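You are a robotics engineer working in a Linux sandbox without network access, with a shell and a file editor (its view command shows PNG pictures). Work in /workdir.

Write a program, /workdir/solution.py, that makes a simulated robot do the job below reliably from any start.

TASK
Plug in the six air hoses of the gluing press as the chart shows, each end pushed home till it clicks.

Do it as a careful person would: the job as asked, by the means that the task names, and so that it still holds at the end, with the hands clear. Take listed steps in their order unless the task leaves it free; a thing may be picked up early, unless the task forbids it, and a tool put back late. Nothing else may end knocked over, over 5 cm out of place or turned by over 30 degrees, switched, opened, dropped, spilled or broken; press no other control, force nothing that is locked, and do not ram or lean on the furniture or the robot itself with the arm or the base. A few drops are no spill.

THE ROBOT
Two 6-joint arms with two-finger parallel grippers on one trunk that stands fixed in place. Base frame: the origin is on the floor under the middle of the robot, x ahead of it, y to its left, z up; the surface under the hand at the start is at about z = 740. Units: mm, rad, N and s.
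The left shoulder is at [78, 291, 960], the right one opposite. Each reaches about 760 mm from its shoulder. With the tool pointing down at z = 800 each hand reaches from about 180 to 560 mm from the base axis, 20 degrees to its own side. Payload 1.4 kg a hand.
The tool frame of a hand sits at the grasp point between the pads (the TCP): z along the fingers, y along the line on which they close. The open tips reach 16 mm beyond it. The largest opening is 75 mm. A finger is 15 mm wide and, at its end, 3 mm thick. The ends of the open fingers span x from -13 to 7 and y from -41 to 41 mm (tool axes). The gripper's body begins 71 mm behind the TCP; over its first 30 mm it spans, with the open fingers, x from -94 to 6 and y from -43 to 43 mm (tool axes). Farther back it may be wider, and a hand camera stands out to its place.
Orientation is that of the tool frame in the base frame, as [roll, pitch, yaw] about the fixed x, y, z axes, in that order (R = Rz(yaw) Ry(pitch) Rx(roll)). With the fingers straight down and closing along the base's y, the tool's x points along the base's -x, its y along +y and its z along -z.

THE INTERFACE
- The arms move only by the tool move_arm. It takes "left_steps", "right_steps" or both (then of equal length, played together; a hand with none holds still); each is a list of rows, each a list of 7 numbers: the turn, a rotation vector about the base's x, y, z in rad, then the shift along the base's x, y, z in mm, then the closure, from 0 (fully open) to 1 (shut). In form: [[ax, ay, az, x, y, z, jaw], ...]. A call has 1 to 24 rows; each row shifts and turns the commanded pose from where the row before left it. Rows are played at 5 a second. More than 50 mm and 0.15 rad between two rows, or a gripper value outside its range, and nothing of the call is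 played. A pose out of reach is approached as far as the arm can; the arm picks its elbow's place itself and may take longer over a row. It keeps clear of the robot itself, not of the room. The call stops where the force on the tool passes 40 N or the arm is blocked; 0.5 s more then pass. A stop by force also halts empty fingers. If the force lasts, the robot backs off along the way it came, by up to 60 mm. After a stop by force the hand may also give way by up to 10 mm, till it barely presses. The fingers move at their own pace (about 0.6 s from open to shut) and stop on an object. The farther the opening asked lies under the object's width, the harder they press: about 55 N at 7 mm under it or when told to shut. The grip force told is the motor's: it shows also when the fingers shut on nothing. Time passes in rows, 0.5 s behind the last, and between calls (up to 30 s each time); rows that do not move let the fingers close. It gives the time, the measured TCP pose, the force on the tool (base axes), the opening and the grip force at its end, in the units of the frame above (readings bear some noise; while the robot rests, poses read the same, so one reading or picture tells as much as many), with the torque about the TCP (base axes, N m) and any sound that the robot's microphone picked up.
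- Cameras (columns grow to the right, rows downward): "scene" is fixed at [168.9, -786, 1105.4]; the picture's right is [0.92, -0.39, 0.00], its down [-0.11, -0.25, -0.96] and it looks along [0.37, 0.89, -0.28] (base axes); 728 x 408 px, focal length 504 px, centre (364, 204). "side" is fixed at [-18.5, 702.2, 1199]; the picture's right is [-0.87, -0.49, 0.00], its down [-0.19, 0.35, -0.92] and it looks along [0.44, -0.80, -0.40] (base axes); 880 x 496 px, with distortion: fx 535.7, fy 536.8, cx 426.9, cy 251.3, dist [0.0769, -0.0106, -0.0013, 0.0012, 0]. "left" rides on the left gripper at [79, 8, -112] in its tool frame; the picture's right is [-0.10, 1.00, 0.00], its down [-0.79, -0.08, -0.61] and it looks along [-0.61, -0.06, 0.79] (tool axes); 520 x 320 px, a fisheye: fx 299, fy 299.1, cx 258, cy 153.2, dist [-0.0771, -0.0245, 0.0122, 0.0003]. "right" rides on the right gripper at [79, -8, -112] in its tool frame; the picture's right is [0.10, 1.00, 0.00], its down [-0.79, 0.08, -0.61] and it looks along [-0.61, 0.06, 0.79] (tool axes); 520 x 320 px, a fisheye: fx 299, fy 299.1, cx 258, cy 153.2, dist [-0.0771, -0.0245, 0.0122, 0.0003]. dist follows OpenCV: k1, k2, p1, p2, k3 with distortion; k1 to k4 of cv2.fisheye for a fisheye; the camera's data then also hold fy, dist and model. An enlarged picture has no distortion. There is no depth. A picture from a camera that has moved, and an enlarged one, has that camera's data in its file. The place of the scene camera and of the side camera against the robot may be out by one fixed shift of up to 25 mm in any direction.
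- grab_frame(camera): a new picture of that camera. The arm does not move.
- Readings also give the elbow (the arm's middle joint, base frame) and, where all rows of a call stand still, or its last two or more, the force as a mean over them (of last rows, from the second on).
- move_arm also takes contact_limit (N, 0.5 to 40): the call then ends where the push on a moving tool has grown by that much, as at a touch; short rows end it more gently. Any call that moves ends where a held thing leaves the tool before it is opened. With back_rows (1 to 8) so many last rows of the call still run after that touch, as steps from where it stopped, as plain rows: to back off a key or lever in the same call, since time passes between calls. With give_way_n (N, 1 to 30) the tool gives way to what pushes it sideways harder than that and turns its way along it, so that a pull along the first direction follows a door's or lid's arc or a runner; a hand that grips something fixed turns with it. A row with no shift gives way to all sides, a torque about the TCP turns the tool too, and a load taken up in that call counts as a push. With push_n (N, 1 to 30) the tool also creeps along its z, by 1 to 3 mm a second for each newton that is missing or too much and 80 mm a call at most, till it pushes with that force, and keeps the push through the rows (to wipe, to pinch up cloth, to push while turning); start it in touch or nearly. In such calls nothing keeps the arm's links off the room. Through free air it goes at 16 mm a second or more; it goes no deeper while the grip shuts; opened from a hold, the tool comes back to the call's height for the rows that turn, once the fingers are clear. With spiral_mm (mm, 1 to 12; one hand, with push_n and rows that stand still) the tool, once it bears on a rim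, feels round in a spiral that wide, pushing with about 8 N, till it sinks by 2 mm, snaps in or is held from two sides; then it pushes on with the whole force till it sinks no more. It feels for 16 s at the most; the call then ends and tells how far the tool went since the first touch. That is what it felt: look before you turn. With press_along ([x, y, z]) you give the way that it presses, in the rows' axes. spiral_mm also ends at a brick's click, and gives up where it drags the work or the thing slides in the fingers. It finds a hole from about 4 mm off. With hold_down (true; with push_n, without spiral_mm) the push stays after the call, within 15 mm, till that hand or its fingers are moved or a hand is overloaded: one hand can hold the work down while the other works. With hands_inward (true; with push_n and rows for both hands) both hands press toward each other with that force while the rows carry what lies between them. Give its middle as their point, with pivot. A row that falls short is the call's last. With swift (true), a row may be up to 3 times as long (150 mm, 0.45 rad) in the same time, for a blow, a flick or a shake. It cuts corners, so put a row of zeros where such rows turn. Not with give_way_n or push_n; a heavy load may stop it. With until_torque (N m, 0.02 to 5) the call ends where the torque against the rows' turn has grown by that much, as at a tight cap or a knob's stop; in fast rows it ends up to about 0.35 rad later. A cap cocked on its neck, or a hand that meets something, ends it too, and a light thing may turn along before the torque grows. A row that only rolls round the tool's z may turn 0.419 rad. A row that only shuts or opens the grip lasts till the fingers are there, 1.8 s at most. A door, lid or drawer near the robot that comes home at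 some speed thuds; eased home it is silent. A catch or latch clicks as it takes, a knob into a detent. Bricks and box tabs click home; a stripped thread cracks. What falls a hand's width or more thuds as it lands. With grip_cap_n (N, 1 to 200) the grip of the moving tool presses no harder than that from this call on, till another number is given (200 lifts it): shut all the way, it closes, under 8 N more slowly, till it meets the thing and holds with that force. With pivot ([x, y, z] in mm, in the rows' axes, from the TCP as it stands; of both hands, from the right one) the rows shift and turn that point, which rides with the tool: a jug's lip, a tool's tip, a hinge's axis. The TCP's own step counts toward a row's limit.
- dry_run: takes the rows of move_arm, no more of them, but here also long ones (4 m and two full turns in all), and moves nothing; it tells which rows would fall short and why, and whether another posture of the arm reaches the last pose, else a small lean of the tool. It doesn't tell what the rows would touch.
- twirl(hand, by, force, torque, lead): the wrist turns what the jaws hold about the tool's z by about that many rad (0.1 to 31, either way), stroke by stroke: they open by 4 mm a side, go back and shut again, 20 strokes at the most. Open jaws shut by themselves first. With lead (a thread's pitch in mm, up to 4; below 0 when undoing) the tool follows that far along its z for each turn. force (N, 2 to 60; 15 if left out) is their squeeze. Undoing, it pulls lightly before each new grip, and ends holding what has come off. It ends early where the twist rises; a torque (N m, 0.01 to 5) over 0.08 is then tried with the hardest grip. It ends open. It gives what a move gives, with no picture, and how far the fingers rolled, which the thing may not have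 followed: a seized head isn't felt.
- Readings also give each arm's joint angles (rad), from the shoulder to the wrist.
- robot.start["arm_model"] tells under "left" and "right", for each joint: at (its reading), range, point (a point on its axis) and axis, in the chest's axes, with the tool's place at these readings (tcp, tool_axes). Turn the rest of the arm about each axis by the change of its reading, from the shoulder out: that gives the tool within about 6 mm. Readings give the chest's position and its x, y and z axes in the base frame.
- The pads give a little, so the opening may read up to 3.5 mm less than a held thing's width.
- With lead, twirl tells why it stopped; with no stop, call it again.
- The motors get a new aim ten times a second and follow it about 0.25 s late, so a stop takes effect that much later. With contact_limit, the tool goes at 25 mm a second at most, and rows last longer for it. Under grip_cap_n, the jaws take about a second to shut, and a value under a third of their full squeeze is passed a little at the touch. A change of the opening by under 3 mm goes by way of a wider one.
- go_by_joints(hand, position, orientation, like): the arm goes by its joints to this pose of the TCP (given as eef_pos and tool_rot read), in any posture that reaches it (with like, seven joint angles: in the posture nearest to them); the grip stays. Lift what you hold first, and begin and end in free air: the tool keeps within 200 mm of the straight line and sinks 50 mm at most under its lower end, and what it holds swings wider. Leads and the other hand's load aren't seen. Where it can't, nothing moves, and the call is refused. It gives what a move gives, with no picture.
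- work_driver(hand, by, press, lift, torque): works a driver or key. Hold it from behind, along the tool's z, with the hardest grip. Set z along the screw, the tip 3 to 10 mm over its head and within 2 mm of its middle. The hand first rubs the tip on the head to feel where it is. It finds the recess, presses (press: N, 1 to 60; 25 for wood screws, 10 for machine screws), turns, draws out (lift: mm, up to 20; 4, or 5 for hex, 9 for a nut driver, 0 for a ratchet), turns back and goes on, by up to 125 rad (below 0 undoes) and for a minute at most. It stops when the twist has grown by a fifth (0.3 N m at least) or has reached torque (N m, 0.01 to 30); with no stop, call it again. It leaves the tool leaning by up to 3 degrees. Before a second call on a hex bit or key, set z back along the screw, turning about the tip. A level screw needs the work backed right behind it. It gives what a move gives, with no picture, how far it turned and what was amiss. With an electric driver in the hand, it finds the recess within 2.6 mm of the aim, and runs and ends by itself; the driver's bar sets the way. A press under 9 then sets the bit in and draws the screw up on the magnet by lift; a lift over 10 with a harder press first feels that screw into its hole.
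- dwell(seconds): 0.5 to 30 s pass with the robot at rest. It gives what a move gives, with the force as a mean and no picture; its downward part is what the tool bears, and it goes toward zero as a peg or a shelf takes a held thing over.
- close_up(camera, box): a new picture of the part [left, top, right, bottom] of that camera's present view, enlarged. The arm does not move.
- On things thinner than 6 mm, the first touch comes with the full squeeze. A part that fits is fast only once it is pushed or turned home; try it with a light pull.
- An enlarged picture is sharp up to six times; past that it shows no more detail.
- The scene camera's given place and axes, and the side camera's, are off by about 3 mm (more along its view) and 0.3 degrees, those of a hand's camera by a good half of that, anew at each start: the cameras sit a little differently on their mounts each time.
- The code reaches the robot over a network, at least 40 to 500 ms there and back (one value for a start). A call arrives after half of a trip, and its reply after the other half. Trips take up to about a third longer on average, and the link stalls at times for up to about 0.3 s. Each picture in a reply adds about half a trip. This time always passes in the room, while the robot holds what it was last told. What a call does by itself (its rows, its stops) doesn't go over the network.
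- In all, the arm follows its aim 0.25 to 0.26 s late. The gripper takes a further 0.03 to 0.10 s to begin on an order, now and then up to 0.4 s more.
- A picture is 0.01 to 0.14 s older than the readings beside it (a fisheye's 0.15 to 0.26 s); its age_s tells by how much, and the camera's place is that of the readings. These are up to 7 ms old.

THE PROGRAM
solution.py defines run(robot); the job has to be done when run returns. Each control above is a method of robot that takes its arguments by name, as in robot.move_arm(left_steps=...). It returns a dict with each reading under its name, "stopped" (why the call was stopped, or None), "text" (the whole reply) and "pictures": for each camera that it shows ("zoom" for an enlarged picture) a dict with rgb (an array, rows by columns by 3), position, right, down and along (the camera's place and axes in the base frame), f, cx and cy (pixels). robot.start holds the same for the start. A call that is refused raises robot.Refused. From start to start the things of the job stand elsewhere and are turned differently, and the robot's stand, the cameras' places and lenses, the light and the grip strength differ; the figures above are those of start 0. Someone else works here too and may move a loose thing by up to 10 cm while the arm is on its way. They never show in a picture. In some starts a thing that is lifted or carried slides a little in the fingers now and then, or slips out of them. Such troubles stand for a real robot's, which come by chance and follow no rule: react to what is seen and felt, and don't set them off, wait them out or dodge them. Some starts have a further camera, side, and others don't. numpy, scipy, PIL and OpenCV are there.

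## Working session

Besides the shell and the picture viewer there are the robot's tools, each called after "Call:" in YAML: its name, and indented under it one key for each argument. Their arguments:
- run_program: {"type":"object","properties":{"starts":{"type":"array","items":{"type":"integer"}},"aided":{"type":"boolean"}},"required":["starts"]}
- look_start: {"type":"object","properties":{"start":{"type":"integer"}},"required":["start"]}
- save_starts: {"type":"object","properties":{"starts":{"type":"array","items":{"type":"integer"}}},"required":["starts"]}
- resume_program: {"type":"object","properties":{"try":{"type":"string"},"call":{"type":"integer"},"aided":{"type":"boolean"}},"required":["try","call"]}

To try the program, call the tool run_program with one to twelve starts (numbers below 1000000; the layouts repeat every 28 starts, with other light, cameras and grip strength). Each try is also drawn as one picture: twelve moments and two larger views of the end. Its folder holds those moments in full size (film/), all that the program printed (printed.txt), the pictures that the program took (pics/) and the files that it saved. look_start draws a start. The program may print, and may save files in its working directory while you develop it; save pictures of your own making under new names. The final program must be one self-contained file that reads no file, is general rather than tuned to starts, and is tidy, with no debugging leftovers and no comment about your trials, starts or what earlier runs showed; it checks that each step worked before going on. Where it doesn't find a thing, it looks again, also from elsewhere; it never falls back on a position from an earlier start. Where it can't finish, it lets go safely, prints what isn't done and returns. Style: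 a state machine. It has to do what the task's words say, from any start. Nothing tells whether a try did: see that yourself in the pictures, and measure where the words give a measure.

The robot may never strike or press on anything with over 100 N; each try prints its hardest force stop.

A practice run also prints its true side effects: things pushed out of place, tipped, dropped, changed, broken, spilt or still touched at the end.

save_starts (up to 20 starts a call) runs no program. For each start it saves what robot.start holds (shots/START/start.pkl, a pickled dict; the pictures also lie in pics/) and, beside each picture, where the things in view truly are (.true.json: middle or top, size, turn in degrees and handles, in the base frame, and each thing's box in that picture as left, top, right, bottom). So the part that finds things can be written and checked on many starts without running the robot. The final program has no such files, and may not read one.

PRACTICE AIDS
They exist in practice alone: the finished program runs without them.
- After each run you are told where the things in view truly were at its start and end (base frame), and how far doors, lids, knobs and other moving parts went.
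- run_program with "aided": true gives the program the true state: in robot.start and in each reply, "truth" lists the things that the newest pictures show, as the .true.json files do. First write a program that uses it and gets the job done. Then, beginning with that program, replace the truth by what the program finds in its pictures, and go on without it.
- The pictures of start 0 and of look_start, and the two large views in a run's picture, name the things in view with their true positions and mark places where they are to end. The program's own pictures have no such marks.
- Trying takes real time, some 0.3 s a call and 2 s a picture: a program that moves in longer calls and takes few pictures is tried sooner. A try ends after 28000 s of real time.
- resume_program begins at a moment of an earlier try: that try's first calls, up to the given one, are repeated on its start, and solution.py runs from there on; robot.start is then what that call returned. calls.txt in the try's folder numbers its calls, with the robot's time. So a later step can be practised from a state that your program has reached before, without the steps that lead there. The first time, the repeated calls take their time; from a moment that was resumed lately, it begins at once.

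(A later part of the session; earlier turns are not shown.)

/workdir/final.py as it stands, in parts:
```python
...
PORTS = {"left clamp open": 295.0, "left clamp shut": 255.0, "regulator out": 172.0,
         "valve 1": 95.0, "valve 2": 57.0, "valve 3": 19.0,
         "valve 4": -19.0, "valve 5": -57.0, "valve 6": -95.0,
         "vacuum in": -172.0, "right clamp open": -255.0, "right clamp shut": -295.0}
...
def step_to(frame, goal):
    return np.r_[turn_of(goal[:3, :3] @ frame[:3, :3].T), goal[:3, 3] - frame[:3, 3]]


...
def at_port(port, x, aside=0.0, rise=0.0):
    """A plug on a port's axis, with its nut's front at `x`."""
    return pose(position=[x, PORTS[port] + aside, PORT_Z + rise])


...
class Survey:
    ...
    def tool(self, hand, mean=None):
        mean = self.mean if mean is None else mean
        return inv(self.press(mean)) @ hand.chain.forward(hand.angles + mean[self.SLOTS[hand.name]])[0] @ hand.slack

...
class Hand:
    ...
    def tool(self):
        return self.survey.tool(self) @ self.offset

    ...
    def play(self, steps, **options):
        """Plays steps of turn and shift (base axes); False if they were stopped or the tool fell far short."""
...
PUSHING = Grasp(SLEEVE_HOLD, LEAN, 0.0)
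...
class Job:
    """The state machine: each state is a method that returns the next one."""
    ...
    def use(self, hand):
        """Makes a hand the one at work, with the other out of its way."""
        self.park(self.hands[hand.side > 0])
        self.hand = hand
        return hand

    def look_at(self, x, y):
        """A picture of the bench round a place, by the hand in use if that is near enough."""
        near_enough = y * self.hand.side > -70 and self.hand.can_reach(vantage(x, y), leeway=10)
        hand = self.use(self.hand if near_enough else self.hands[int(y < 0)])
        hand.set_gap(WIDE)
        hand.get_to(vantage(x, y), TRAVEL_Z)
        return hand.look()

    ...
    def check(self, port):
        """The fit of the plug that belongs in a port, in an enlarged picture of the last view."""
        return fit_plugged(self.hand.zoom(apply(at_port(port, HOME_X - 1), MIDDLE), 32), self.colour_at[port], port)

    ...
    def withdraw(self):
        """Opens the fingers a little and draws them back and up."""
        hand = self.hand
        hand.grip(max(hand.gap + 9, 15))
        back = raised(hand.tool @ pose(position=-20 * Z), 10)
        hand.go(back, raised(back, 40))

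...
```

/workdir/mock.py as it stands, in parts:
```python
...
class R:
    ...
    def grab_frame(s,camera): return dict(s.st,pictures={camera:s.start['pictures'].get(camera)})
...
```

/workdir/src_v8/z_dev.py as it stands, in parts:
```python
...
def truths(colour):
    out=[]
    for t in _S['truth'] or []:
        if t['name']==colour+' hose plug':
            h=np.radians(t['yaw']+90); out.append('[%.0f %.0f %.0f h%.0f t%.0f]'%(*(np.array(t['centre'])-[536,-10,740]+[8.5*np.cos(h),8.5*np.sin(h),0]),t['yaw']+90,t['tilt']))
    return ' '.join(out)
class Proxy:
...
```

```bash
cd /workdir && cat src/d_job.py
```

```text
# ---------------------------------------------------------------- the job

LEANS = LEAN, _, BACK_LEAN = np.radians([40, 20, -10])
TRAVEL_Z, HANGING_Z, NEAR = 100.0, 490.0, 14.0
# A lifted hose is laid down along this line: plugs between the two middle valves, its bight curving to one side.
LAYING_LINE = np.array([(-110.0, -10), (-170, -5), (-232, 10), (-278, 60), (-285, 130)])
LAYING_TURN = np.radians([0, 0, 10, 40, 55])
ATTEMPTS, LIFTS = 36, 4
Grasp = namedtuple("Grasp", "hold lean flip")
PUSHING = Grasp(SLEEVE_HOLD, LEAN, 0.0)
Loose = namedtuple("Loose", "frame score clutter view")


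def ahead(frame, by):
    return frame @ pose(position=by * X)


def raised(frame, by):
    return pose(position=by * Z) @ frame


def grip_on(plug, grasp=PUSHING):
    """The tool's pose with its fingertips round a plug or its hose, as deep as the plug's underside."""
    axes = tool_axes(grasp.flip, grasp.lean)
    depth = 16 + 6 * np.tan(grasp.lean) - RADIUS / np.cos(grasp.lean)
    return plug @ pose(axes, grasp.hold.along * X - depth * axes[:, 2])


def by_hose(place, length):
    """The plug's frame and the hold, for a grip on a hose some way behind its plug."""
    return ahead(place, length), HOSE_HOLD._replace(along=-length)


def in_port(plug):
    return plug[2, 3] > PORT_Z - 5


def facing(x, y, z, lean):
    return pose(tool_axes(0, lean), [x, y, z])


def above(grip):
    """The tool's pose for a close look before a grip."""
    return raised(grip @ pose(position=-15 * Z), 40)


def at_height(tool, z):
    """The tool's pose at another height; the higher, the more it must lean."""
    return pose(turn(-0.0037 * max(z - 100, 0) * Y) @ tool[:3, :3], [*tool[:2, 3], z])


def aloft(tool, hold):
    """The tool's pose high enough for a plug in this hold to swing clear of the bench."""
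    return at_height(tool, 70 + 1.3 * max(CONE - hold.along, 0))


def drawn_back(plug, hold):
    """A plug drawn out from under whatever may lie on its front."""
    return pose(position=max(hold.along - STEM, -54) * unit(plug[:3, 0] * [1, 1, 0])) @ plug


def run_up(spot, hold):
    """From where a plug is brought down to a spot: one that sticks out from behind, one that hangs from ahead."""
    return ahead(spot, max(CONE - hold.along, 0) - 50)


def can_take(hand, plug, grasp=PUSHING, by_way_of=drawn_back):
    """Whether a hand reaches a plug, and the places that it passes before and after."""
    grip, passed = grip_on(plug, grasp), grip_on(by_way_of(plug, grasp.hold), grasp)
    return (hand.can_reach(grip) and hand.can_reach(above(grip), leeway=12)
            and hand.can_reach(aloft(passed, grasp.hold), leeway=90))


def vantage(x, y):
    """The tool's pose that shows a place on the bench between the open fingers."""
    return facing(np.clip(x - 90, -275, -150), y, 185, 0.1)


def dangling(hand, x, y, z, turned=0.0):
    """The tool's pose with a hose hanging down on both sides of its fingers."""
    return at_height(pose(tool_axes(hand.side * (turned - np.pi / 2), 0), [x, y, 0]), z)


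def way_up(hand, place):
    x, y = place[:2, 3]
    return [dangling(hand, x + forward, y, z) for forward, z in ((0, 190), (20, 340), (45, HANGING_Z))]


def way_down(hand, length):
    """The tool's poses that lay a hanging hose down like a rope."""
    run = np.r_[0, np.cumsum(np.linalg.norm(np.diff(LAYING_LINE, axis=0), axis=1))]
    heights = np.interp(run, [0, run[-1]], [length, 28])
    return [dangling(hand, x, -hand.side * y, z, turned)
            for (x, y), z, turned in zip(LAYING_LINE, heights, LAYING_TURN)]


class Job:
    """The state machine: each state is a method that returns the next one."""

    def __init__(self, robot):
        survey = Survey()
        self.robot = robot
        self.hands = [Hand(robot, name, survey) for name in ("left", "right")]
        self.hand = self.hands[0]
        # The chart as it was read: each hose's ports, in the order of work, and each port's hose.
        self.chart, self.colour_at = {}, {}
        # What is known of the work: the ports that are done, the hoses laid on top, where loose plugs were seen.
        self.plugged, self.freed = set(), set()
        self.hints = {colour: [] for colour in COLOURS}
        # What has been tried, for each hose and for each port, so that a failed way isn't just repeated.
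        self.tried_at = {colour: [] for colour in COLOURS}
        self.attempts, self.snags, self.searches, self.doubts = Counter(), Counter(), Counter(), Counter()
        self.lifts, self.relays, self.holds_tried, self.misses = Counter(), Counter(), Counter(), 0
        # The end in hand: its hose and port, the hose's loose plugs, and the one chosen.
        self.colour = self.port = self.found = self.loose = None
        # The grip: on what, how, the state that follows it, and where the plug is laid or how far the hose hangs.
        self.plug = self.grasp = self.errand = self.spot = self.hanging = None
        # The plug's pose in the tool frame, as expected and as measured.
        self.held = self.aimed = None

    def run(self):
        """Runs the states. After a refused call or an unusable picture it sets down what it holds and goes on."""
        state, faults = self.get_bearings, 0
        while state and faults < 15:
            try:
                state = state()
            except (self.robot.Refused, ValueError, cv2.error) as fault:
                print(f"The step {state.__name__} failed: {fault}")
                faults += 1
                state = self.finish if faults >= 10 else self.let_go if self.chart else state
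        for port in PORTS:
            if port not in self.plugged:
                print(f"Not done: the {self.colour_at.get(port, 'proper')} hose is not plugged into {port}.")

    # ---- helpers

    def open_ports(self, colour):
        return sorted(set(self.chart[colour]) - self.plugged, key=PORTS.get)

    def unfinished(self):
        return [colour for colour in self.chart if self.open_ports(colour) and self.attempts[colour] < ATTEMPTS]

    @property
    def side(self):
        """The side of the press that the hose belongs on."""
        return np.sign(PORTS[self.chart[self.colour][0]])

    @property
    def gently(self):
        """Options for a move with a hose in tow; the pull allowed grows when it keeps catching."""
        return {"contact_limit": min(12 + 3 * self.snags[self.colour], 27)}

    def snag(self):
        """Notes that the hose has caught on something, and gives the state that follows."""
        self.snags[self.colour] += 1
        return self.let_go

    def holding(self):
        return self.grasp.hold.thinnest < self.hand.gap < self.grasp.hold.thickest

    def park(self, hand):
        if hand.tool[1, 3] * hand.side < 370 or hand.tool[2, 3] < 200:
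            hand.get_to(facing(-250, 400 * hand.side, 220, 0.2), 150)

    def use(self, hand):
        """Makes a hand the one at work, with the other out of its way."""
        self.park(self.hands[hand.side > 0])
        self.hand = hand
        return hand

    def look_at(self, x, y):
        """A picture of the bench round a place, by the hand in use if that is near enough."""
        near_enough = y * self.hand.side > -70 and self.hand.can_reach(vantage(x, y), leeway=10)
        hand = self.use(self.hand if near_enough else self.hands[int(y < 0)])
        hand.set_gap(WIDE)
        hand.get_to(vantage(x, y), TRAVEL_Z)
        return hand.look()

    def note_plugs(self, picture):
        """Remembers where the plugs of each colour seem to be, as a hint for later searches."""
        for colour, hints in self.hints.items():
            hints += find_plugs(picture, colour)

    def examine(self, plug):
        """A plug of the last view, checked in an enlarged picture; None if it isn't one."""
        picture = self.hand.zoom(apply(plug, MIDDLE), 48)
        fit = fit_either_way(picture, self.colour, plug, [0, 0, .1, 2.5, 2, 0])
        least = 1.05 if self.searches[self.colour] % 2 else 1.25
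        if convincing(fit, least) and not discoloured(picture, self.colour, fit.frame):
            areas = {hold: area + 100 * self.shielded(ahead(fit.frame, hold.along))
                     for hold, area in clutter(picture, self.colour, fit.frame).items()}
            return Loose(fit.frame, fit.score, areas, self.hand.view)

    def shielded(self, place):
        """Whether a place on the bench lies under the end of a hose that is plugged in."""
        return place[0, 3] > -70 and any(abs(place[1, 3] - PORTS[port]) < 22 for port in self.plugged)

    def tries_at(self, place):
        """How often the fingers have been sent to about this place for the hose."""
        return sum(between(place, other) < 25 for other in self.tried_at[self.colour])

    def tethered(self, place):
        """Whether the hose runs straight from a place on it to an end that is plugged in."""
        ways = [(at_port(port, CONE) - place)[:3, 3] * [1, 1, 0]
                for port in self.plugged.intersection(self.chart[self.colour])]
        return any(abs(place[:3, 0] @ unit(way)) > 0.95 for way in ways)

    def trapped(self):
        """Whether the hose lies on the wrong side, within the bow of a plugged one, or partly out of sight."""
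        spans = [sorted(map(PORTS.get, ports)) for colour, ports in self.chart.items() if not self.open_ports(colour)]
        ys = [loose.frame[1, 3] for loose in self.found]
        return (len(ys) < 2 or any(self.side * y < -110 for y in ys)
                or any(low + 15 < y < high - 15 for low, high in spans for y in ys))

    def pusher(self, port, loose):
        """The hand that can take a plug straight to a port; None if it is hemmed in, hard to grip or out of reach."""
        relays = self.relays[port]
        if loose.clutter[SLEEVE_HOLD] > 30 + 25 * relays or self.holds_tried[port, "sleeve"] > relays + 1:
            return None
        hands = [hand for hand in self.hands if PORTS[port] * hand.side > -60 and can_take(hand, loose.frame)]
        return max(hands, key=lambda hand: hand.side * (PORTS[port] + 2 * loose.frame[1, 3]), default=None)

    def check(self, port):
        """The fit of the plug that belongs in a port, in an enlarged picture of the last view."""
        return fit_plugged(self.hand.zoom(apply(at_port(port, HOME_X - 1), MIDDLE), 32), self.colour_at[port], port)

    def close_look(self):
        """Where the plug that is to be gripped shows in a new picture, or None."""
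        picture, hold = self.hand.look(), self.grasp.hold
        if hold.part == "hose":
            planned = ahead(self.plug, hold.along)
            place = hose_near(picture, self.colour, planned)
            if place is None or (self.tethered(place) and between(place, planned) > NEAR):
                return None
            return ahead(place, -hold.along)
        if in_port(self.plug):
            return self.plug
        fit = fit_lying(self.hand.zoom(apply(self.plug, MIDDLE), 40), self.colour, self.plug)
        return fit.frame if convincing(fit) else None

    def withdraw(self):
        """Opens the fingers a little and draws them back and up."""
        hand = self.hand
        hand.grip(max(hand.gap + 9, 15))
        back = raised(hand.tool @ pose(position=-20 * Z), 10)
        hand.go(back, raised(back, 40))

    # ---- states

    def get_bearings(self):
        """Each hand looks over its half of the bench, which places the press and the plugs. Where the press
        doesn't show, it looks from other places."""
        for hand in self.hands:
            sightings = 0
            for x, y in product((-130, -60, -190), (230, 90)[::hand.side]):
                picture = self.look_at(x, y * hand.side)
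                if picture.sighted:
                    sightings += 1
                    self.note_plugs(picture)
                if sightings == 2:
                    break
            if not sightings:
                print(f"The {hand.name} hand's camera doesn't find the press.")
                return self.finish
        return self.read_chart

    def read_chart(self):
        """Reads the chart in enlarged pictures, from as many places as it takes. The hoses that must change sides
        are put last, when the others can't be dragged along any more."""
        rows = {}
        vantages = (-235, 370, 0.94), (-235, 320, 1.04), (-160, 350, 0.95)
        for tilt, (x, z, lean), y in product((0, 0.07, -0.07), vantages, (0, -110, 110)):
            hand = self.use(self.hands[y <= 0])
            hand.get_to(facing(x, y, z, lean + tilt), 200)
            chart = find_chart(hand.look())
            if chart is not None:
                rows.update(legible_rows(hand.zoom(apply(chart, CHART_MIDDLE), 215)))
            if len(rows) == len(VALVES) and len({words for row in rows.values() for words in row}) == 2 * len(rows):
                break
        else:
            print("The chart can't be read.")
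            return self.finish
        ports = {rows[count][0]: (valve, rows[count][1]) for count, valve in zip(sorted(rows), VALVES)}

        def changes_sides(colour):
            side = np.sign(PORTS[ports[colour][0]])
            return side * np.median([plug[1, 3] for plug in self.hints[colour]] or [0]) < -85

        self.chart = {colour: ports[colour] for colour in sorted(COLOURS, key=changes_sides)}
        self.colour_at = {port: colour for colour in COLOURS for port in ports[colour]}
        return self.choose_hose

    def choose_hose(self):
        """Takes the next hose with a loose end; one that gives trouble is put off."""
        if not self.unfinished():
            return self.inspect
        self.colour = min(self.unfinished(), key=lambda colour: 3 * self.attempts[colour] // ATTEMPTS)
        self.attempts[self.colour] += 1
        return self.find_ends

    def find_ends(self):
        """Looks for the hose's loose plugs: first where they were seen last, then elsewhere."""
        ports = self.open_ports(self.colour)
        centre = np.median([plug[:2, 3] for plug in self.hints[self.colour]] or [(-110, PORTS[ports[0]])], axis=0)
        elsewhere = sorted(product((-80, -210), (340, 200, 60, -60, -200, -340)),
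                           key=lambda place: np.linalg.norm(place - centre))
        found = []
        for count, place in enumerate([centre] + elsewhere):
            for plug in find_plugs(self.look_at(*place), self.colour):
                if all(apart(plug, other.frame) > 12 for other in found):
                    found += filter(None, [self.examine(plug)])
            if len(found) >= len(ports) or (found and count >= 3):
                break
        found.sort(key=lambda loose: -loose.score)
        self.found = sorted(found[:len(ports)], key=lambda loose: loose.frame[1, 3])
        if found:
            self.hints[self.colour] = [loose.frame for loose in self.found]
        return self.choose_end

    def choose_end(self):
        """A plug that can go straight to a port goes first. Of two, it is the one with the longer way, so that the
< truncated lines 324-350 >
...arry
        return self.hover

    def plan_relay(self):
        """A plug that is hemmed in or out of reach is first moved to a free spot, by itself or by its hose."""
        plug = self.loose.frame
        options = [(area + 12 * (hold is NUT_HOLD), plug, hold) for hold, area in self.loose.clutter.items()]
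        for place, _ in find_hoses(self.loose.view, self.colour):
            way = apply(plug, CONE * X) - place[:3, 3]
            place, length = pointing(place, way), np.linalg.norm(way) - CONE
            bend = max(0.85 - min(place[:3, 0] @ unit(way), plug[:3, 0] @ unit(way)), 0)
            if 42 < length < 200:
                cost = 15 + 0.25 * length + 200 * bend + 60 * self.tethered(place) + 100 * self.shielded(place)
                options.append((cost, *by_hose(place, min(length, 120))))
        options.sort(key=lambda option: option[0] + 35 * self.holds_tried[self.port, option[2].part]
                     + 50 * self.tries_at(ahead(option[1], option[2].along)))
        return self.choose_way([option[1:] for option in options], plug[:2, 3])

    def plan_fishing(self):
        """A plug that doesn't show is drawn into view by its hose, which is taken by turns where it runs up to the
        press and where it is farthest from its other end."""
        other = at_port(next(port for port in self.chart[self.colour] if port != self.port), CONE)[:3, 3]
        places = [place for aside in (-130, 0, 130) for place, _ in
                  find_hoses(self.look_at(-160, np.clip(other[1] + aside, -380, 380)), self.colour)]
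        if self.searches[self.colour] % 4:
            places.sort(key=lambda place: 200 * self.tethered(place) + 100 * self.shielded(place) - place[0, 3])
        else:
            places = [pointing(place, place[:3, 3] - other) for place in places]
            places.sort(key=lambda place: -np.linalg.norm(place[:3, 3] - other))
        options = [by_hose(place, 100) for place in sorted(places[:40], key=self.tries_at)]
        return self.choose_way(options, (-100, (other[1] + PORTS[self.port]) / 2))

    def choose_way(self, options, place):
        """Chooses a hand, a grasp and a free spot near a place, from where the plug can go to its port."""
        near = np.array([np.clip(place[0], -140, -110), self.side * np.clip(self.side * place[1], 10, 350)])
        spots = free_spots(self.look_at(*near), near, self.side)
        movers = sorted(self.hands, key=lambda hand: -hand.side * place[1])
        ways = [(plug, Grasp(hold, lean, flip), hand) for plug, hold in options
                for lean, flip, hand in product(LEANS[::-1] if hold.part == "hose" else LEANS, (0.0, np.pi), movers)]
        ways = list(islice((way for way in ways if can_take(way[2], *way[:2])), 16))
        for heading, (plug, grasp, hand), spot in product((0, 0.5, -0.5, 1.0, -1.0, 1.6, -1.6), ways, spots):
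            if can_take(hand, lying(*spot, heading), grasp, run_up):
                self.use(hand)
                self.plug, self.grasp, self.spot, self.errand = plug, grasp, lying(*spot, heading), self.relay
                return self.hover
        return self.choose_hose

    def plan_lift(self):
        """Chooses a clear place to lift the hose by: far from its plugs, and behind the hoses that are plugged in."""
        plugs = self.hints[self.colour] or [lying(-100, 0, 0)]
        middle, places = np.mean([apply(plug, -140 * X)[1] for plug in plugs]), []

        def length_to(place):
            return min(min(np.linalg.norm(apply(plug, STEM * X) - place[:3, 3]) for plug in plugs), TIP_TO_TIP / 2)

        def merit(place, shown):
            return length_to(place) - 1.5 * max(place[0, 3] + 260, 0) + 40 * shown - 100 * self.tries_at(place)

        for aside in (0, -110, 110):
            places += find_hoses(self.look_at(-190, np.clip(middle + aside, -380, 380)), self.colour)
            if any(merit(*place) > 130 for place in places):
                break
        places.sort(key=lambda place: -merit(*place))
        lifters = sorted(self.hands, key=lambda hand: hand.side * self.side)
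        for (place, _), hand, flip in product(places[:20], lifters, (0.0, np.pi)):
            grasp = Grasp(HOSE_HOLD, BACK_LEAN, flip)
            handy = -2.0 < hand.side * heading_of(grip_on(place, grasp)) < 1.2 and can_take(hand, place, grasp)
            if (handy and length_to(place) > 50
                    and all(hand.can_reach(goal, leeway=40) for goal in way_up(hand, place))):
                self.use(hand)
                self.plug, self.grasp, self.errand = place, grasp, self.lift
                self.hanging = TIP_TO_TIP - max(length_to(place), 120)
                return self.hover
        self.lifts[self.colour] += 1
        return self.choose_end

    def hover(self):
        """Looks again from close by at what is to be gripped, and follows it if it lies elsewhere."""
        hand, hold = self.hand, self.grasp.hold
        self.tried_at[self.colour].append(ahead(self.plug, hold.along))
        hand.set_gap(NARROW + 10)
        for _ in range(3):
            if not hand.get_to(above(grip_on(self.plug, self.grasp)), TRAVEL_Z):
                break
            seen = self.close_look()
            if seen is None:
                self.doubts[self.colour] += 1
                return self.choose_hose if self.doubts[self.colour] % 3 else self.pick_up
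            near = between(ahead(seen, hold.along), ahead(self.plug, hold.along)) < NEAR
            if hand.can_reach(grip_on(seen, self.grasp), leeway=8):
                self.plug = seen
            if near:
                return self.pick_up
            if self.plug is not seen:
                break
        return self.choose_hose

    def pick_up(self):
        """Grips, and draws the plug back so that a hose that lies on its front slides off."""
        hand, hold = self.hand, self.grasp.hold
        goal = grip_on(self.plug, self.grasp)
        self.holds_tried[self.port, hold.part] += 1
        hand.set_gap(hold.opening)
        unloaded = hand.force[2]
        arrived = hand.go(raised(goal, 30), raised(goal, 16), pace=15)
        if not arrived or (hand.force[2] > unloaded + 6 and hand.tool[2, 3] > goal[2, 3] + 20):
            hand.go(above(goal))
            return self.choose_hose
        hand.settle(raised(goal, 16))
        hand.touch_down(goal[2, 3] - (7 if apply(self.plug, hold.along * X)[2] < RADIUS + 2 else 1))
        hand.grip(SHUT)
        if not self.holding():
            self.withdraw()
            return self.choose_hose
        short = apply(inv(self.plug), goal[:3, 3]) - apply(inv(self.plug), hand.tool[:3, 3])
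        self.held = inv(goal) @ self.plug @ pose(position=short * [1, 0, 1])
        self.hints[self.colour] = [plug for plug in self.hints[self.colour] if apart(plug, self.plug) > 20]
        self.misses, self.aimed = 0, inv(hand.tool) @ self.plug
        if in_port(self.plug):
            return self.errand
        drawn = drawn_back(self.plug, hold) @ inv(self.aimed)
        hand.go(raised(drawn, 5), raised(drawn, 35), pace=15, **self.gently)
        return self.snag() if hand.stopped else self.errand

    def relay(self):
        """Lays the plug down on the chosen spot so that the hose trails straight behind it."""
        hand, hold = self.hand, self.grasp.hold
        self.relays[self.port] += 1
        arrived = (hand.go(aloft(hand.tool, hold), **self.gently)
                   and hand.travel(aloft(run_up(self.spot, hold) @ inv(self.held), hold), 0, **self.gently)
                   and hand.go(raised(self.spot @ inv(self.held), 10), **self.gently))
        return self.let_go if arrived else self.snag()

    def let_go(self):
        """Sets down what the fingers hold."""
        hand = self.hand
        if self.held is not None:
            plug = hand.tool @ self.held
            if self.holding():
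                plug = lying(min(plug[0, 3], -60), plug[1, 3], heading_of(plug))
                goal = plug @ inv(self.held)
                if hand.tool[2, 3] > goal[2, 3] + 25 or hand.tool[0, 3] > goal[0, 3] + 10:
                    hand.go(raised(goal, min(hand.tool[2, 3] - goal[2, 3], 100)), raised(goal, 20), pace=20)
                hand.touch_down(goal[2, 3] - 3)
            else:
                print(f"The {self.colour} hose has slipped out of the fingers.")
            self.hints[self.colour].append(plug)
            self.held = None
            self.withdraw()
        return self.choose_hose

    def lift(self):
        """Draws the hose up from under the others till it hangs free; where it catches, it gives slack and tries
        again from the side."""
        hand, catches = self.hand, 0
        self.lifts[self.colour] += 1
        self.relays.clear()
        self.holds_tried.clear()
        path = way_up(hand, self.plug) + [dangling(hand, *LAYING_LINE[0], HANGING_Z)]
        while path and self.holding():
            if hand.go(path[0], **self.gently) and between(hand.kept_clear(path[0]), hand.tool) < 14:
                path.pop(0)
                continue
            catches += 1
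            if catches > 3:
                hand.go(dangling(hand, *self.plug[:2, 3], 150), pace=20)
                return self.snag()
            x, y, z = hand.tool[:3, 3]
            hand.go(dangling(hand, x, y, max(z - 70, 50)), dangling(hand, x, y + 40 * (-1) ** catches, max(z - 50, 60)))
        return self.let_go if path else self.lay_down

    def lay_down(self):
        """Lays the hanging hose on top of the others."""
        hand = self.hand
        hand.rest(2)
        self.hints[self.colour] = [lying(-140, 0, 0)]
        self.freed.add(self.colour)
        if not hand.go(*way_down(hand, self.hanging), pace=14):
            return self.let_go
        self.held = None
        self.withdraw()
        hand.go(dangling(hand, -235, -60 * hand.side, 130, 0.8))
        return self.choose_hose

    def carry(self):
        """Brings the plug before its port; a long way is taken high, so that the hose sweeps nothing along."""
        hand, goal = self.hand, at_port(self.port, -45, rise=8) @ inv(self.held)
        height = np.clip(0.6 * abs(goal[1, 3] - hand.tool[1, 3]), 70, 150)
        arrived = hand.travel(goal, height, **self.gently)
        if not self.holding():
            return self.let_go
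        return self.line_up if arrived else self.snag()

    def line_up(self):
        """Measures how the plug sits in the fingers; one that sits badly is laid down and taken anew."""
        hand = self.hand
        if not (hand.go(at_port(self.port, -29, rise=1) @ inv(self.held)) and self.holding()):
            return self.let_go
        hand.look()
        if np.linalg.norm(hand.force) > 7 + 3 * self.snags[self.colour]:
            return self.snag()
        expected = hand.tool @ self.held
        fit = best_fit(hand.zoom(apply(expected, MIDDLE), 22), self.colour,
                       [expected @ pose(position=y * Y) for y in (-2.5, 0, 2.5)], [.25, .04, .02, 1.5, 1.2, 2.5])
        tilt = (inv(expected) @ fit.frame)[2, 0]
        sits_badly = abs(tilt) > 0.13 or fit.brass < 0.08 or (self.misses and hand.gap < 13.4)
        if self.misses >= 3 or (sits_badly and self.relays[self.port] < 3):
            return self.take_anew
        plain_tilt = tilt - np.clip(tilt, -0.05, 0.05)
        tip = apply(fit.frame, MIDDLE) + (STEM - MIDDLE[0]) * (expected[:3, 0] + plain_tilt * Z)
        self.aimed = ahead(inv(hand.tool) @ pose(expected[:3, :3], tip), -STEM)
        return self.push

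    def take_anew(self):
        """Backs away from the port with the plug and looks for a spot to lay it down."""
        near = np.array([-110, PORTS[self.port]])
        self.hand.go(at_port(self.port, -50, rise=20) @ inv(self.held))
        self.hand.travel(vantage(*near) @ pose(turn(0.3 * Y)), TRAVEL_Z, **self.gently)
        self.spot = lying(*free_spots(self.hand.look(), near, self.side)[0], 0)
        return self.relay

    def push(self):
        """Steers the plug along the port's axis in short steps, making up for the arm's give, till it clicks."""
        hand = self.hand
        start, forward = hand.told, hand.survey.press()[:3, 0]
        commanded, depth = np.zeros(6), (hand.tool @ self.aimed)[0, 3]
        aside, rise = (0.0, 0.8, -0.8)[self.misses], 1.0 * (depth < -14)
        for count in range(18):
            step = step_to(hand.told, hand.reading_for(at_port(self.port, depth, aside, rise) @ inv(self.aimed)))
            step *= 0.55 if count and depth < -14 else 0.9
            step[3:] += 4.5 * forward
            commanded += step
            went_on = hand.play([step / 2] * 2)
            lag = commanded - step_to(start, hand.told)
            depth, _, height = (hand.tool @ self.aimed)[:3, 3]
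            missed = depth < -10 and (lag[3:] @ forward > 17 or (depth > -16 and height < PORT_Z - 3.5))
            if hand.clicked or missed or not went_on or np.linalg.norm(lag[3:]) > 48:
                break
        clicked = hand.clicked
        if went_on:
            hand.play([-lag / 4] * 4)
        if clicked or hand.clicked:
            self.plugged.add(self.port)
            self.held = None
            self.withdraw()
            return self.choose_hose
        self.misses += 1
        hand.go(pose(position=-22 * X) @ hand.tool, pace=10)
        return self.line_up

    def inspect(self):
        """Checks every port, from other sides too where a plug that has clicked doesn't show. A plug that stands
        out is pushed in anew, one that is missing is fetched again."""
        ports, fits = list(PORTS)[::self.hand.side], {}
        for group in (ports[first:first + 3] for first in range(0, len(ports), 3)):
            self.look_at(-60, np.mean([PORTS[port] for port in group]))
            fits.update({port: self.check(port) for port in group})
        for port, aside in product(ports, (-55, 55)):
            if port in self.plugged and not convincing(fits[port]):
                self.look_at(-60, PORTS[port] + aside)
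                fits[port] = self.check(port)
        depths = {port: fit.frame[0, 3] for port, fit in fits.items() if convincing(fit)}
        home = {port for port, depth in depths.items() if depth > HOME_X - 2.7}
        for port in self.plugged - home:
            self.hints[self.colour_at[port]] = []
        self.plugged = home
        for port, depth in depths.items():
            if port not in home and self.colour_at[port] in self.unfinished():
                self.port, self.colour = port, self.colour_at[port]
                self.plug, self.grasp, self.errand = at_port(port, depth), PUSHING, self.push
                self.attempts[self.colour] += 3
                self.use(self.hands[PORTS[port] < 0])
                return self.hover
        return self.choose_hose if self.unfinished() else self.finish

    def finish(self):
        """Leaves the hands empty and clear of the work."""
        self.let_go()
        self.park(self.hand)


def run(robot):
    Job(robot).run()
```

```bash
cd /workdir && cat src/x_tug.py && cat build.sh && cat src/z_dev.py && tail -30 runs/026_start244/calls.txt && cat runs/028_start244/printed.txt | tail -60
```

```text
# experiment: pull on plugs in their ports, to hear whether they were latched
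_X=dict(left=[('valve 1','blue'),('valve 3','green')])
def choose_hose(self):
    self.plugged=set(PORTS)
    if not _X['left']: return self.finish
    self.port,self.colour=_X['left'].pop()
    self.use(self.hands[0]); self.look_at(-60,PORTS[self.port]); depth=self.check(self.port).frame[0,3]
    print(self.port,'depth %.1f'%depth)
    self.plug,self.grasp,self.errand=at_port(self.port,depth),PUSHING,self.tug
    return self.hover
def tug(self):
    hand=self.hand; x0=hand.tool[0,3]; out=[]
    for k in range(14):
        hand.play([np.r_[0,0,0,-1.25,0,0]]*2); out.append('%.1f/%.0fN%s'%(hand.tool[0,3]-x0,hand.force[0],' '+hand.heard if hand.heard not in('','None') else ''))
        if hand.tool[0,3]<x0-14: break
    print(' '.join(out))
    return self.let_go
Job.choose_hose=choose_hose; Job.tug=tug
def run(robot):
    p=Proxy(robot); p.start=dict(robot.start); p.start['pictures']={n:robot.grab_frame(camera=n)['pictures'][n] for n in('left','right')}
    if 'arm_model' not in p.start: print('no arm_model',list(p.start))
    Job(p).run()
#!/bin/bash
cd /workdir; cat src/a_core.py src/b_plug.py src/b2_chart.py src/c_arm.py src/d_job.py > final.py
if [ "$1" = final ]; then cp final.py solution.py; else cat final.py src/z_dev.py $1 > solution.py; fi
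python3 -c "import final"


# ---------------- development hooks
import pickle, time, functools
np.set_printoptions(precision=1,suppress=True,linewidth=220)
_LOG=open('log.txt','w'); _REC=[]; _S=dict(n=0,t=0,truth=None,state='',job=None,pic=None)
def note(*a): print(*a,file=_LOG,flush=True)
def deg(s): return np.r_[np.degrees(s[:3]),s[3:]]
def short(f): return '(%.1f %.1f %.1f h%.0f p%.0f)'%(*f[:3,3],np.degrees(heading_of(f)),np.degrees(np.arcsin(np.clip(f[2,0],-1,1))))
def truths(colour):
    out=[]
    for t in _S['truth'] or []:
        if t['name']==colour+' hose plug':
            h=np.radians(t['yaw']+90); out.append('[%.0f %.0f %.0f h%.0f t%.0f]'%(*(np.array(t['centre'])-[536,-10,740]+[8.5*np.cos(h),8.5*np.sin(h),0]),t['yaw']+90,t['tilt']))
    return ' '.join(out)
class Proxy:
    def __init__(s,r): s.r=r; s.start=r.start; s.Refused=r.Refused
    def __getattr__(s,k):
        def call(**kw):
            out=getattr(s.r,k)(**kw); _S['n']+=1; _S['t']=out.get('time_s',_S['t'])
            if out.get('pictures'): _S['truth']=out.get('truth')
            return out
        return call
def wrap(owner,name,after):
    f=getattr(owner,name) if not isinstance(owner,dict) else owner[name]
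    @functools.wraps(f)
    def g(*a,**k):
        r=f(*a,**k); after(r,*a,**k); return r
    if isinstance(owner,dict): owner[name]=g
    else: setattr(owner,name,g)
def _play(r,h,steps,**o):
    note('   %d %.0fs %s %d'%(_S['n'],_S['t'],h.name[0],len(steps)),deg(np.sum(steps,0)) if len(steps) else '','at',h.tool[:3,3],'F',h.force,'gap',h.gap,h.heard,(h.stopped or '')[:60],'' if r or h.stopped else 'SHORT')
wrap(Hand,'play',_play)
wrap(Hand,'take',lambda r,h,reply:setattr(h,'heard',str(reply.get('heard',''))))
def _prep(r,h,p,b):
    p.n=_S['n']; j=_S['job']
    _REC.append(dict(kind='pic',n=p.n,hand=h.name,zoom=p.fisheye is None,frame=p.frame,tool=h.tool,gap=h.gap,bench=b,truth=_S['truth'],state=_S['state'],port=j.port,colour=j.colour,sighted=getattr(p,'sighted',None),mount=h.mount,press=h.survey.press()))
    if p.fisheye is not None: note('  look',p.n,h.name,'sighted',p.sighted,'offset',deg(step_to(np.eye(4),h.offset)))
wrap(Hand,'prepare',_prep)
def _fit(r,p,c,f,s,*a,**k):
    _REC.append(dict(kind='fit',n=p.n,colour=c,prior=f,spread=s,fit=tuple(r),state=_S['state']))
    if p.fisheye is None: note('  fit',p.n,c,short(f),'->',short(r.frame),(np.array(r[1:])*100).round().astype(int),truths(c))
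wrap(globals(),'fit_plug',_fit)
wrap(globals(),'find_plugs',lambda r,p,c:(r or _S['state']!='get_bearings') and note('  found',p.n,c,*map(short,r),truths(c)))
wrap(globals(),'clutter',lambda r,p,c,f:note('  clutter',[int(v) for v in r.values()]))
wrap(globals(),'find_hoses',lambda r,p,c,**k:note('  hoses',p.n,c,len(r)))
def _shot(job):
    c='side' if 'side' in job.robot.start['pictures'] else 'scene'
    job.robot.grab_frame(camera=c); note('  shot',_S['n'],c,truths(job.colour))
def _run(self):
    _S['job']=self; state=self.get_bearings
    try:
        while state:
            name=_S['state']=state.__name__
            note('%s %s %s try %d t=%.0f n=%d'%(name.upper(),self.port,self.colour,self.attempts[self.colour],_S['t'],_S['n']),short(self.spot) if name=='relay' else '%s %.0f lean %.0f flip %.0f %s %s %s'%(self.grasp.hold.part,self.grasp.hold.along,np.degrees(self.grasp.lean),self.grasp.flip,self.hand.name,short(self.plug),self.errand.__name__) if name=='hover' else self.hanging if name=='lift' else '')
            if name=='lay_down': _shot(self)
            state=state()
            if _S['t']>LIMIT: note('TIME'); break
    finally:
        pickle.dump(_REC,open('rec.pkl','wb')); note('END open',[p for p in PORTS if p not in self.plugged],dict(self.attempts))
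Job.run=_run
LIMIT=3200
def run(robot):
    Job(Proxy(robot)).run()
wrap(globals(),'legible_rows',lambda r,p:note('  rows',p.n,r))
wrap(globals(),'find_chart',lambda r,p:note('  chart',p.n,None if r is None else r[:3,3]))
629 1025.1 s move_arm
630 1026.5 s move_arm
631 1027.4 s move_arm
632 1028.6 s move_arm
633 1031.4 s move_arm
634 1032.5 s dwell
635 1032.6 s grab_frame
636 1032.8 s close_up
637 1033.4 s close_up
638 1033.9 s close_up
639 1036.6 s move_arm
640 1037.7 s dwell
641 1037.8 s grab_frame
642 1038.0 s close_up
643 1038.5 s close_up
644 1039.1 s close_up
645 1041.4 s move_arm
646 1042.5 s dwell
647 1042.5 s grab_frame
648 1042.7 s close_up
649 1043.3 s close_up
650 1043.9 s close_up
651 1048.5 s move_arm
652 1050.7 s move_arm
653 1051.8 s dwell
654 1051.8 s grab_frame
655 1052.0 s close_up
656 1052.7 s close_up
657 1053.3 s close_up
658 1056.0 s move_arm
valve 3 depth -3.6
A plug was heard to come out of its port.
-0.4/1N -2.0/2N -2.1/6N -2.6/7N -3.0/10N -3.3/12N -11.0/3N pop -16.8/3N
valve 1 depth -1.4
A plug was heard to come out of its port.
-0.5/0N -0.7/4N -1.4/5N -1.7/8N -2.5/12N -4.8/11N -10.0/5N -16.5/3N pop
```

```bash
cd /workdir && cat src/c_arm.py
```

```text
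# ---------------------------------------------------------------- the arms

class Survey:
    """A Kalman filter for the press's place and for the errors of the arms' joint readings."""
    SLOTS = {"left": slice(3, 9), "right": slice(9, 15)}

    def __init__(self):
        droop = [0, .003, .006, .024, 0, 0]
        self.mean = np.r_[532.0, -5.0, 0.0, droop, droop]
        self.cover = np.diag(np.r_[20, 22, .03, 2 * [.015, .01, .012, .025, .03, .045]]) ** 2

    def press(self, mean=None):
        mean = self.mean if mean is None else mean
        return pose(turn(mean[2] * Z), [mean[0], mean[1], BENCH_Z])

    def tool(self, hand, mean=None):
        mean = self.mean if mean is None else mean
        return inv(self.press(mean)) @ hand.chain.forward(hand.angles + mean[self.SLOTS[hand.name]])[0] @ hand.slack

    def locate(self, hand, picture):
        """Gives the picture its true camera pose and learns from it; False if the press doesn't show."""
        def camera(mean):
            return self.tool(hand, mean) @ hand.mount

        picture.frame = camera(self.mean)
        slope = np.stack([step_to(picture.frame, camera(self.mean + d)) / 1e-4 for d in 1e-4 * np.eye(15)], -1)
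        spread = slope @ self.cover @ slope.T + WOBBLE
        sighting = sight_press(picture, 2 * spread)
        if sighting is None:
            return False
        step, noise = sighting
        about_labels = np.r_[Y, np.cross(Y, picture.frame[:3, 3] - [0, 0, 52])]
        weight = inv(spread + noise + 0.015 ** 2 * np.outer(about_labels, about_labels))
        gain = self.cover @ slope.T @ weight
        self.mean, self.cover = self.mean + gain @ step, self.cover - gain @ slope @ self.cover
        picture.frame = nudge(picture.frame, spread @ weight @ step)
        return True


# One finger in the tool frame, from its gripping face outwards, and the bulk of the hand behind the fingers.
FINGER = np.array([(6, 0, 16), (6, 3, 16), (-8, 0, 13), (-8, 4, 13), (-42, 0, -19), (-42, 8, -19), (-67, 0, -35),
                   (-67, 8, -35), (-94, 0, -42), (-94, 8, -42), (6, 0, -65), (6, 29, -60)], float)
BULK = np.array([(x, side * y, z) for x, y, z in ((-94, 43, -71), (6, 43, -71), (95, 15, -100))
                 for side in (1, -1)], float)
WIDE, NARROW, SHUT = 75.0, 26.0, 0.0
# The room that the robot's own stand and shoulders take, in the base frame.
STAND_X, STAND_Z, SHOULDERS_X = 197.0, 860.0, 150.0
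MISHAPS = {"thud": "Something was heard to fall.", "pop": "A plug was heard to come out of its port."}


def finger_points(gap):
    return [(FINGER + gap / 2 * Y) * [1, side, 1] for side in (1, -1)]


def clears_press(tool):
    """Whether the hand, a little open, is clear of the press and the bench at this pose."""
    x, _, z = apply(tool, np.concatenate([*finger_points(NARROW), BULK])).T
    return bool(np.all(x < np.where(z < 84, -4, 18)) and z[-len(BULK):].min() > 15)


class Hand:
    """One arm with its gripper and camera. Poses are true ones, in the press frame."""

    def __init__(self, robot, name, survey):
        self.robot, self.name, self.survey = robot, name, survey
        self.side = 1 if name == "left" else -1
        self.chain = Chain(robot.start["arm_model"][name], np.array(robot.start["chest position"], float))
        self.jaw, self.offset = 0.0, np.eye(4)
        self.take(robot.start)
        self.view = Picture(robot.start["pictures"][name])
        self.mount = inv(self.told) @ self.view.told

    def take(self, reply):
        """Takes in the readings and sounds of a reply."""
        def reading(key):
            return np.array(reply[f"{self.name}_{key}"], float)

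        self.told = pose(Rotation.from_euler("xyz", reading("tool_rot")).as_matrix(), reading("eef_pos"))
        self.angles = reading("joint angles")[Chain.USED]
        self.slack = inv(self.chain.forward(self.angles)[0]) @ self.told
        self.gap, self.force = float(reading("finger_gap")), reading("wrist_force")
        self.stopped, heard = reply.get("stopped"), str(reply.get("heard"))
        self.clicked = "snap" in heard or "click" in heard
        for sound, notice in MISHAPS.items():
            if sound in heard:
                print(notice)

    @property
    def tool(self):
        return self.survey.tool(self) @ self.offset

    def overlap(self, goal):
        """How far the hand at this pose would be too near the robot itself."""
        x, _, z = apply(self.survey.press() @ goal, BULK).T
        return max(np.max(np.where(z < STAND_Z, STAND_X, SHOULDERS_X) - x), 0.0)

    def kept_clear(self, goal):
        return pose(position=self.overlap(goal) * X) @ goal

    def can_reach(self, goal, leeway=0.0):
        """Whether the tool gets to this pose, or to one at most `leeway` ahead of it."""
        return (self.overlap(goal) <= leeway and clears_press(goal)
                and self.chain.solve(self.survey.press() @ self.kept_clear(goal), Chain.READY)[1])

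    def reading_for(self, goal):
        """What the tool's pose will read when it is truly at the goal."""
        errors = self.survey.mean[Survey.SLOTS[self.name]]
        goal = self.survey.press() @ goal @ inv(self.slack @ self.offset)
        angles, _ = self.chain.solve(goal, self.angles + errors)
        return self.chain.forward(angles - errors)[0] @ inv(self.chain.forward(angles)[0]) @ goal @ self.slack

    def play(self, steps, **options):
        """Plays steps of turn and shift (base axes); False if they were stopped or the tool fell far short."""
        for first in range(0, len(steps), 24):
            batch = steps[first:first + 24]
            aim = self.told[:3, 3] + np.sum(batch, axis=0)[3:]
            rows = [[*map(float, step), self.jaw] for step in batch]
            self.take(self.robot.move_arm(**{self.name + "_steps": rows}, **options))
            if self.stopped or np.linalg.norm(aim - self.told[:3, 3]) > 28:
                return False
        return True

    def go(self, *goals, pace=35.0, **options):
        """Goes through poses in straight lines, at most `pace` mm a row."""
        steps, at = [], self.told
        for goal in goals:
            goal = self.reading_for(self.kept_clear(goal))
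            step, at = step_to(at, goal), goal
            count = int(max(np.linalg.norm(step[:3]) / 0.13, np.linalg.norm(step[3:]) / pace)) + 1
            steps += [step / count] * count
        return self.play(steps, **options)

    def settle(self, goal):
        """Makes up for the arm's lag, till the tool is within 2 mm of a near pose."""
        for _ in range(2):
            if np.abs(goal - self.tool)[:3, 3].max() > 2:
                self.go(goal)

    def travel(self, goal, height, **options):
        """Goes up to a height, across, and down to the goal; the hand turns by way of facing forward."""
        ends = [pose(frame[:3, :3], np.r_[frame[:2, 3], max(frame[2, 3], height)]) for frame in (self.tool, goal)]
        turned = heading_of(ends[1]) - heading_of(ends[0])
        halfway = pose(turn(turned / 2 * Z) @ ends[0][:3, :3], (ends[0][:3, 3] + ends[1][:3, 3]) / 2)
        return self.go(ends[0], *([halfway] if abs(turned) > 2 else []), ends[1], goal, **options)

    def get_to(self, goal, height):
        """Travels with empty fingers; where the straight way fails, it goes by a roomy pose on its own side."""
        if self.travel(goal, height):
            return True
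        roomy = pose(tool_axes(0, 0.4), [-150, 200 * self.side, 200])
        self.go(pose(position=[15 if self.tool[0, 3] < -150 else -15, 0, 25]) @ self.tool)
        self.travel(roomy, height)
        return self.travel(goal, height)

    def touch_down(self, lowest):
        """Lowers the tool till it meets something, at most to that height."""
        self.play([np.r_[0, 0, 0, 0, 0, -2.0]] * int((self.tool[2, 3] - lowest) / 2), contact_limit=7)

    def set_gap(self, gap):
        """The opening that the fingers take with the next move."""
        self.jaw = 1 - gap / WIDE

    def grip(self, gap):
        self.set_gap(gap)
        self.play([np.zeros(6)])

    def rest(self, seconds):
        self.take(self.robot.dwell(seconds=seconds))

    def look(self):
        """Takes a picture at rest; where the press shows in it, the hand's pose is corrected by that."""
        self.rest(0.5)
        picture = Picture(self.robot.grab_frame(camera=self.name)["pictures"][self.name])
        picture.sighted = self.survey.locate(self, picture)
        if picture.sighted:
            self.offset = inv(self.survey.tool(self)) @ picture.frame @ inv(self.mount)
        picture.bench = bench_colour(picture)
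        self.view = self.prepare(picture, picture.bench)
        return picture

    def zoom(self, point, half):
        """An enlarged picture of the last view, reaching `half` mm round a point."""
        size = np.array(self.view.rgb.shape[1::-1])
        half = min(half * self.view.scale_at(point), size[1] / 2)
        centre = np.clip(self.view.pixels(point), half, size - half)
        reply = self.robot.close_up(camera=self.name, box=[int(v) for v in np.r_[centre - half, centre + half]])
        return self.prepare(Picture(reply["pictures"]["zoom"]), self.view.bench)

    def prepare(self, picture, bench):
        """Gives a picture its camera's pose, its colour layers, and a mask of what the fingers leave free."""
        picture.frame = self.tool @ self.mount
        picture.layers = colour_layers(picture.rgb, bench)
        picture.free = np.ones(picture.rgb.shape[:2], np.float32)
        for finger in finger_points(self.gap):
            outline = cv2.convexHull(picture.pixels(finger, self.mount).astype(np.int32))
            cv2.fillConvexPoly(picture.free, outline, 0)
        return picture
```

```bash
cd /workdir && cat > src/x_press.py <<'EOF'

# experiment: press once more on plugs that are in their ports
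_X=dict(left=[('valve 1','blue'),('valve 3','green')],last=None)
def depth_of(self,port):
    self.use(self.hands[0]); out=[]
    for aside in (0,-30,30):
        self.look_at(-60,PORTS[port]+aside); out.append(self.check(port).frame[0,3])
    print(port,'depths',np.round(out,1),truths(self.colour_at[port]))
    return float(np.median(out))
def choose_hose(self):
    self.plugged=set(PORTS)
    if _X['last']: depth_of(self,_X['last']); _X['last']=None
    if not _X['left']: return self.finish
    self.port,self.colour=_X['left'].pop(); _X['last']=self.port
    depth=depth_of(self,self.port)
    self.plug,self.grasp,self.errand=at_port(self.port,depth),PUSHING,self.tug
    return self.hover
def tug(self):
    hand=self.hand; x0=hand.tool[0,3]; out=[]; start=hand.told; cmd=np.zeros(6)
    for k in range(9):
        step=np.r_[0,0,0,2.5,0,0]; cmd+=step
        hand.play([step/2]*2); out.append('%.1f/%.0fN%s'%(hand.tool[0,3]-x0,hand.force[0],' '+hand.heard if hand.heard not in('','None') else ''))
    print(' '.join(out))
    lag=cmd-step_to(start,hand.told)
    hand.play([-lag/4]*4); print('after', '%.1f/%.0fN'%(hand.tool[0,3]-x0,hand.force[0]))
    self.held=None; self.withdraw()
    return self.choose_hose
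Job.choose_hose=choose_hose; Job.tug=tug
def run(robot):
    p=Proxy(robot); p.start=dict(robot.start); p.start['pictures']={n:robot.grab_frame(camera=n)['pictures'][n] for n in('left','right')}
    Job(p).run()
EOF
./build.sh src/x_press.py
```

```text
(no output)
```

Call:
resume_program:
  try: "026_start244"
  call: 658

```text
start 244: the program ran to its end; ended at 1191 s after 105 calls; force stops 0; side effects: none; picture: runs/029_start244/film.png
truly, at the start (base frame, mm): yellow air hose middle [356.0, 327.0, 744.0]; yellow hose plug middle [479.0, 371.0, 747.0], turned -81.0 degrees; yellow hose plug middle [487.0, 317.0, 747.0], turned -83.0 degrees; blue air hose middle [311.0, 251.0, 744.0]; blue hose plug middle [434.0, 216.0, 747.0], turned -119.0 degrees; blue hose plug middle [415.0, 167.0, 747.0], turned -118.0 degrees; green air hose middle [327.0, 89.0, 743.0]; green hose plug middle [456.0, 69.0, 747.0], turned -111.0 degrees; green hose plug middle [437.0, 19.0, 747.0], turned -111.0 degrees; black air hose middle [334.0, -25.0, 743.0]; black hose plug middle [458.0, -67.0, 747.0], turned -120.0 degrees; black hose plug middle [430.0, -113.0, 747.0], turned -120.0 degrees; red air hose middle [259.0, -178.0, 743.0]; red hose plug middle [386.0, -155.0, 747.0], turned -92.0 degrees; red hose plug middle [386.0, -210.0, 747.0], turned -92.0 degrees; white air hose middle [344.0, -207.0, 743.0]
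truly, at the end (base frame, mm): yellow air hose middle [413.0, -185.0, 760.0]; yellow hose plug middle [526.0, -67.0, 772.0], turned -90.0 degrees; yellow hose plug middle [525.0, -305.0, 772.0], turned -90.0 degrees; blue air hose middle [402.0, 123.0, 755.0]; blue hose plug middle [525.0, 162.0, 772.0], turned -90.0 degrees; blue hose plug middle [526.0, 85.0, 771.0], turned -91.0 degrees; green air hose middle [423.0, 137.0, 759.0]; green hose plug middle [526.0, 9.0, 772.0], turned 88.0 degrees; green hose plug middle [525.0, 285.0, 772.0], turned -89.0 degrees; black air hose middle [399.0, -141.0, 757.0]; black hose plug middle [525.0, -105.0, 772.0], turned -90.0 degrees; black hose plug middle [526.0, -182.0, 772.0], turned -90.0 degrees; red air hose middle [430.0, 122.0, 760.0]; red hose plug middle [526.0, 47.0, 772.0], turned -89.0 degrees; red hose plug middle [526.0, 245.0, 772.0], turned -89.0 degrees; white air hose middle [422.0, -153.0, 759.0]
valve 3 depths [-3.7 -3.4 -3.5] 
0.8/-4N 1.2/-7N 1.3/-7N 1.6/-10N 3.4/-11N 4.4/-12N 4.7/-14N 4.9/-15N 5.1/-17N
after 3.6/-2N
valve 3 depths [-1.  -0.8 -0.9] 
valve 1 depths [-1.4 -1.3 -1.4] 
0.5/-6N 0.8/-7N 1.1/-10N 1.3/-11N 1.7/-12N 1.8/-15N 2.3/-16N 2.5/-17N 2.7/-19N
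after 1.2/-2N
valve 1 depths [-2.3 -2.3 -2.2]
```

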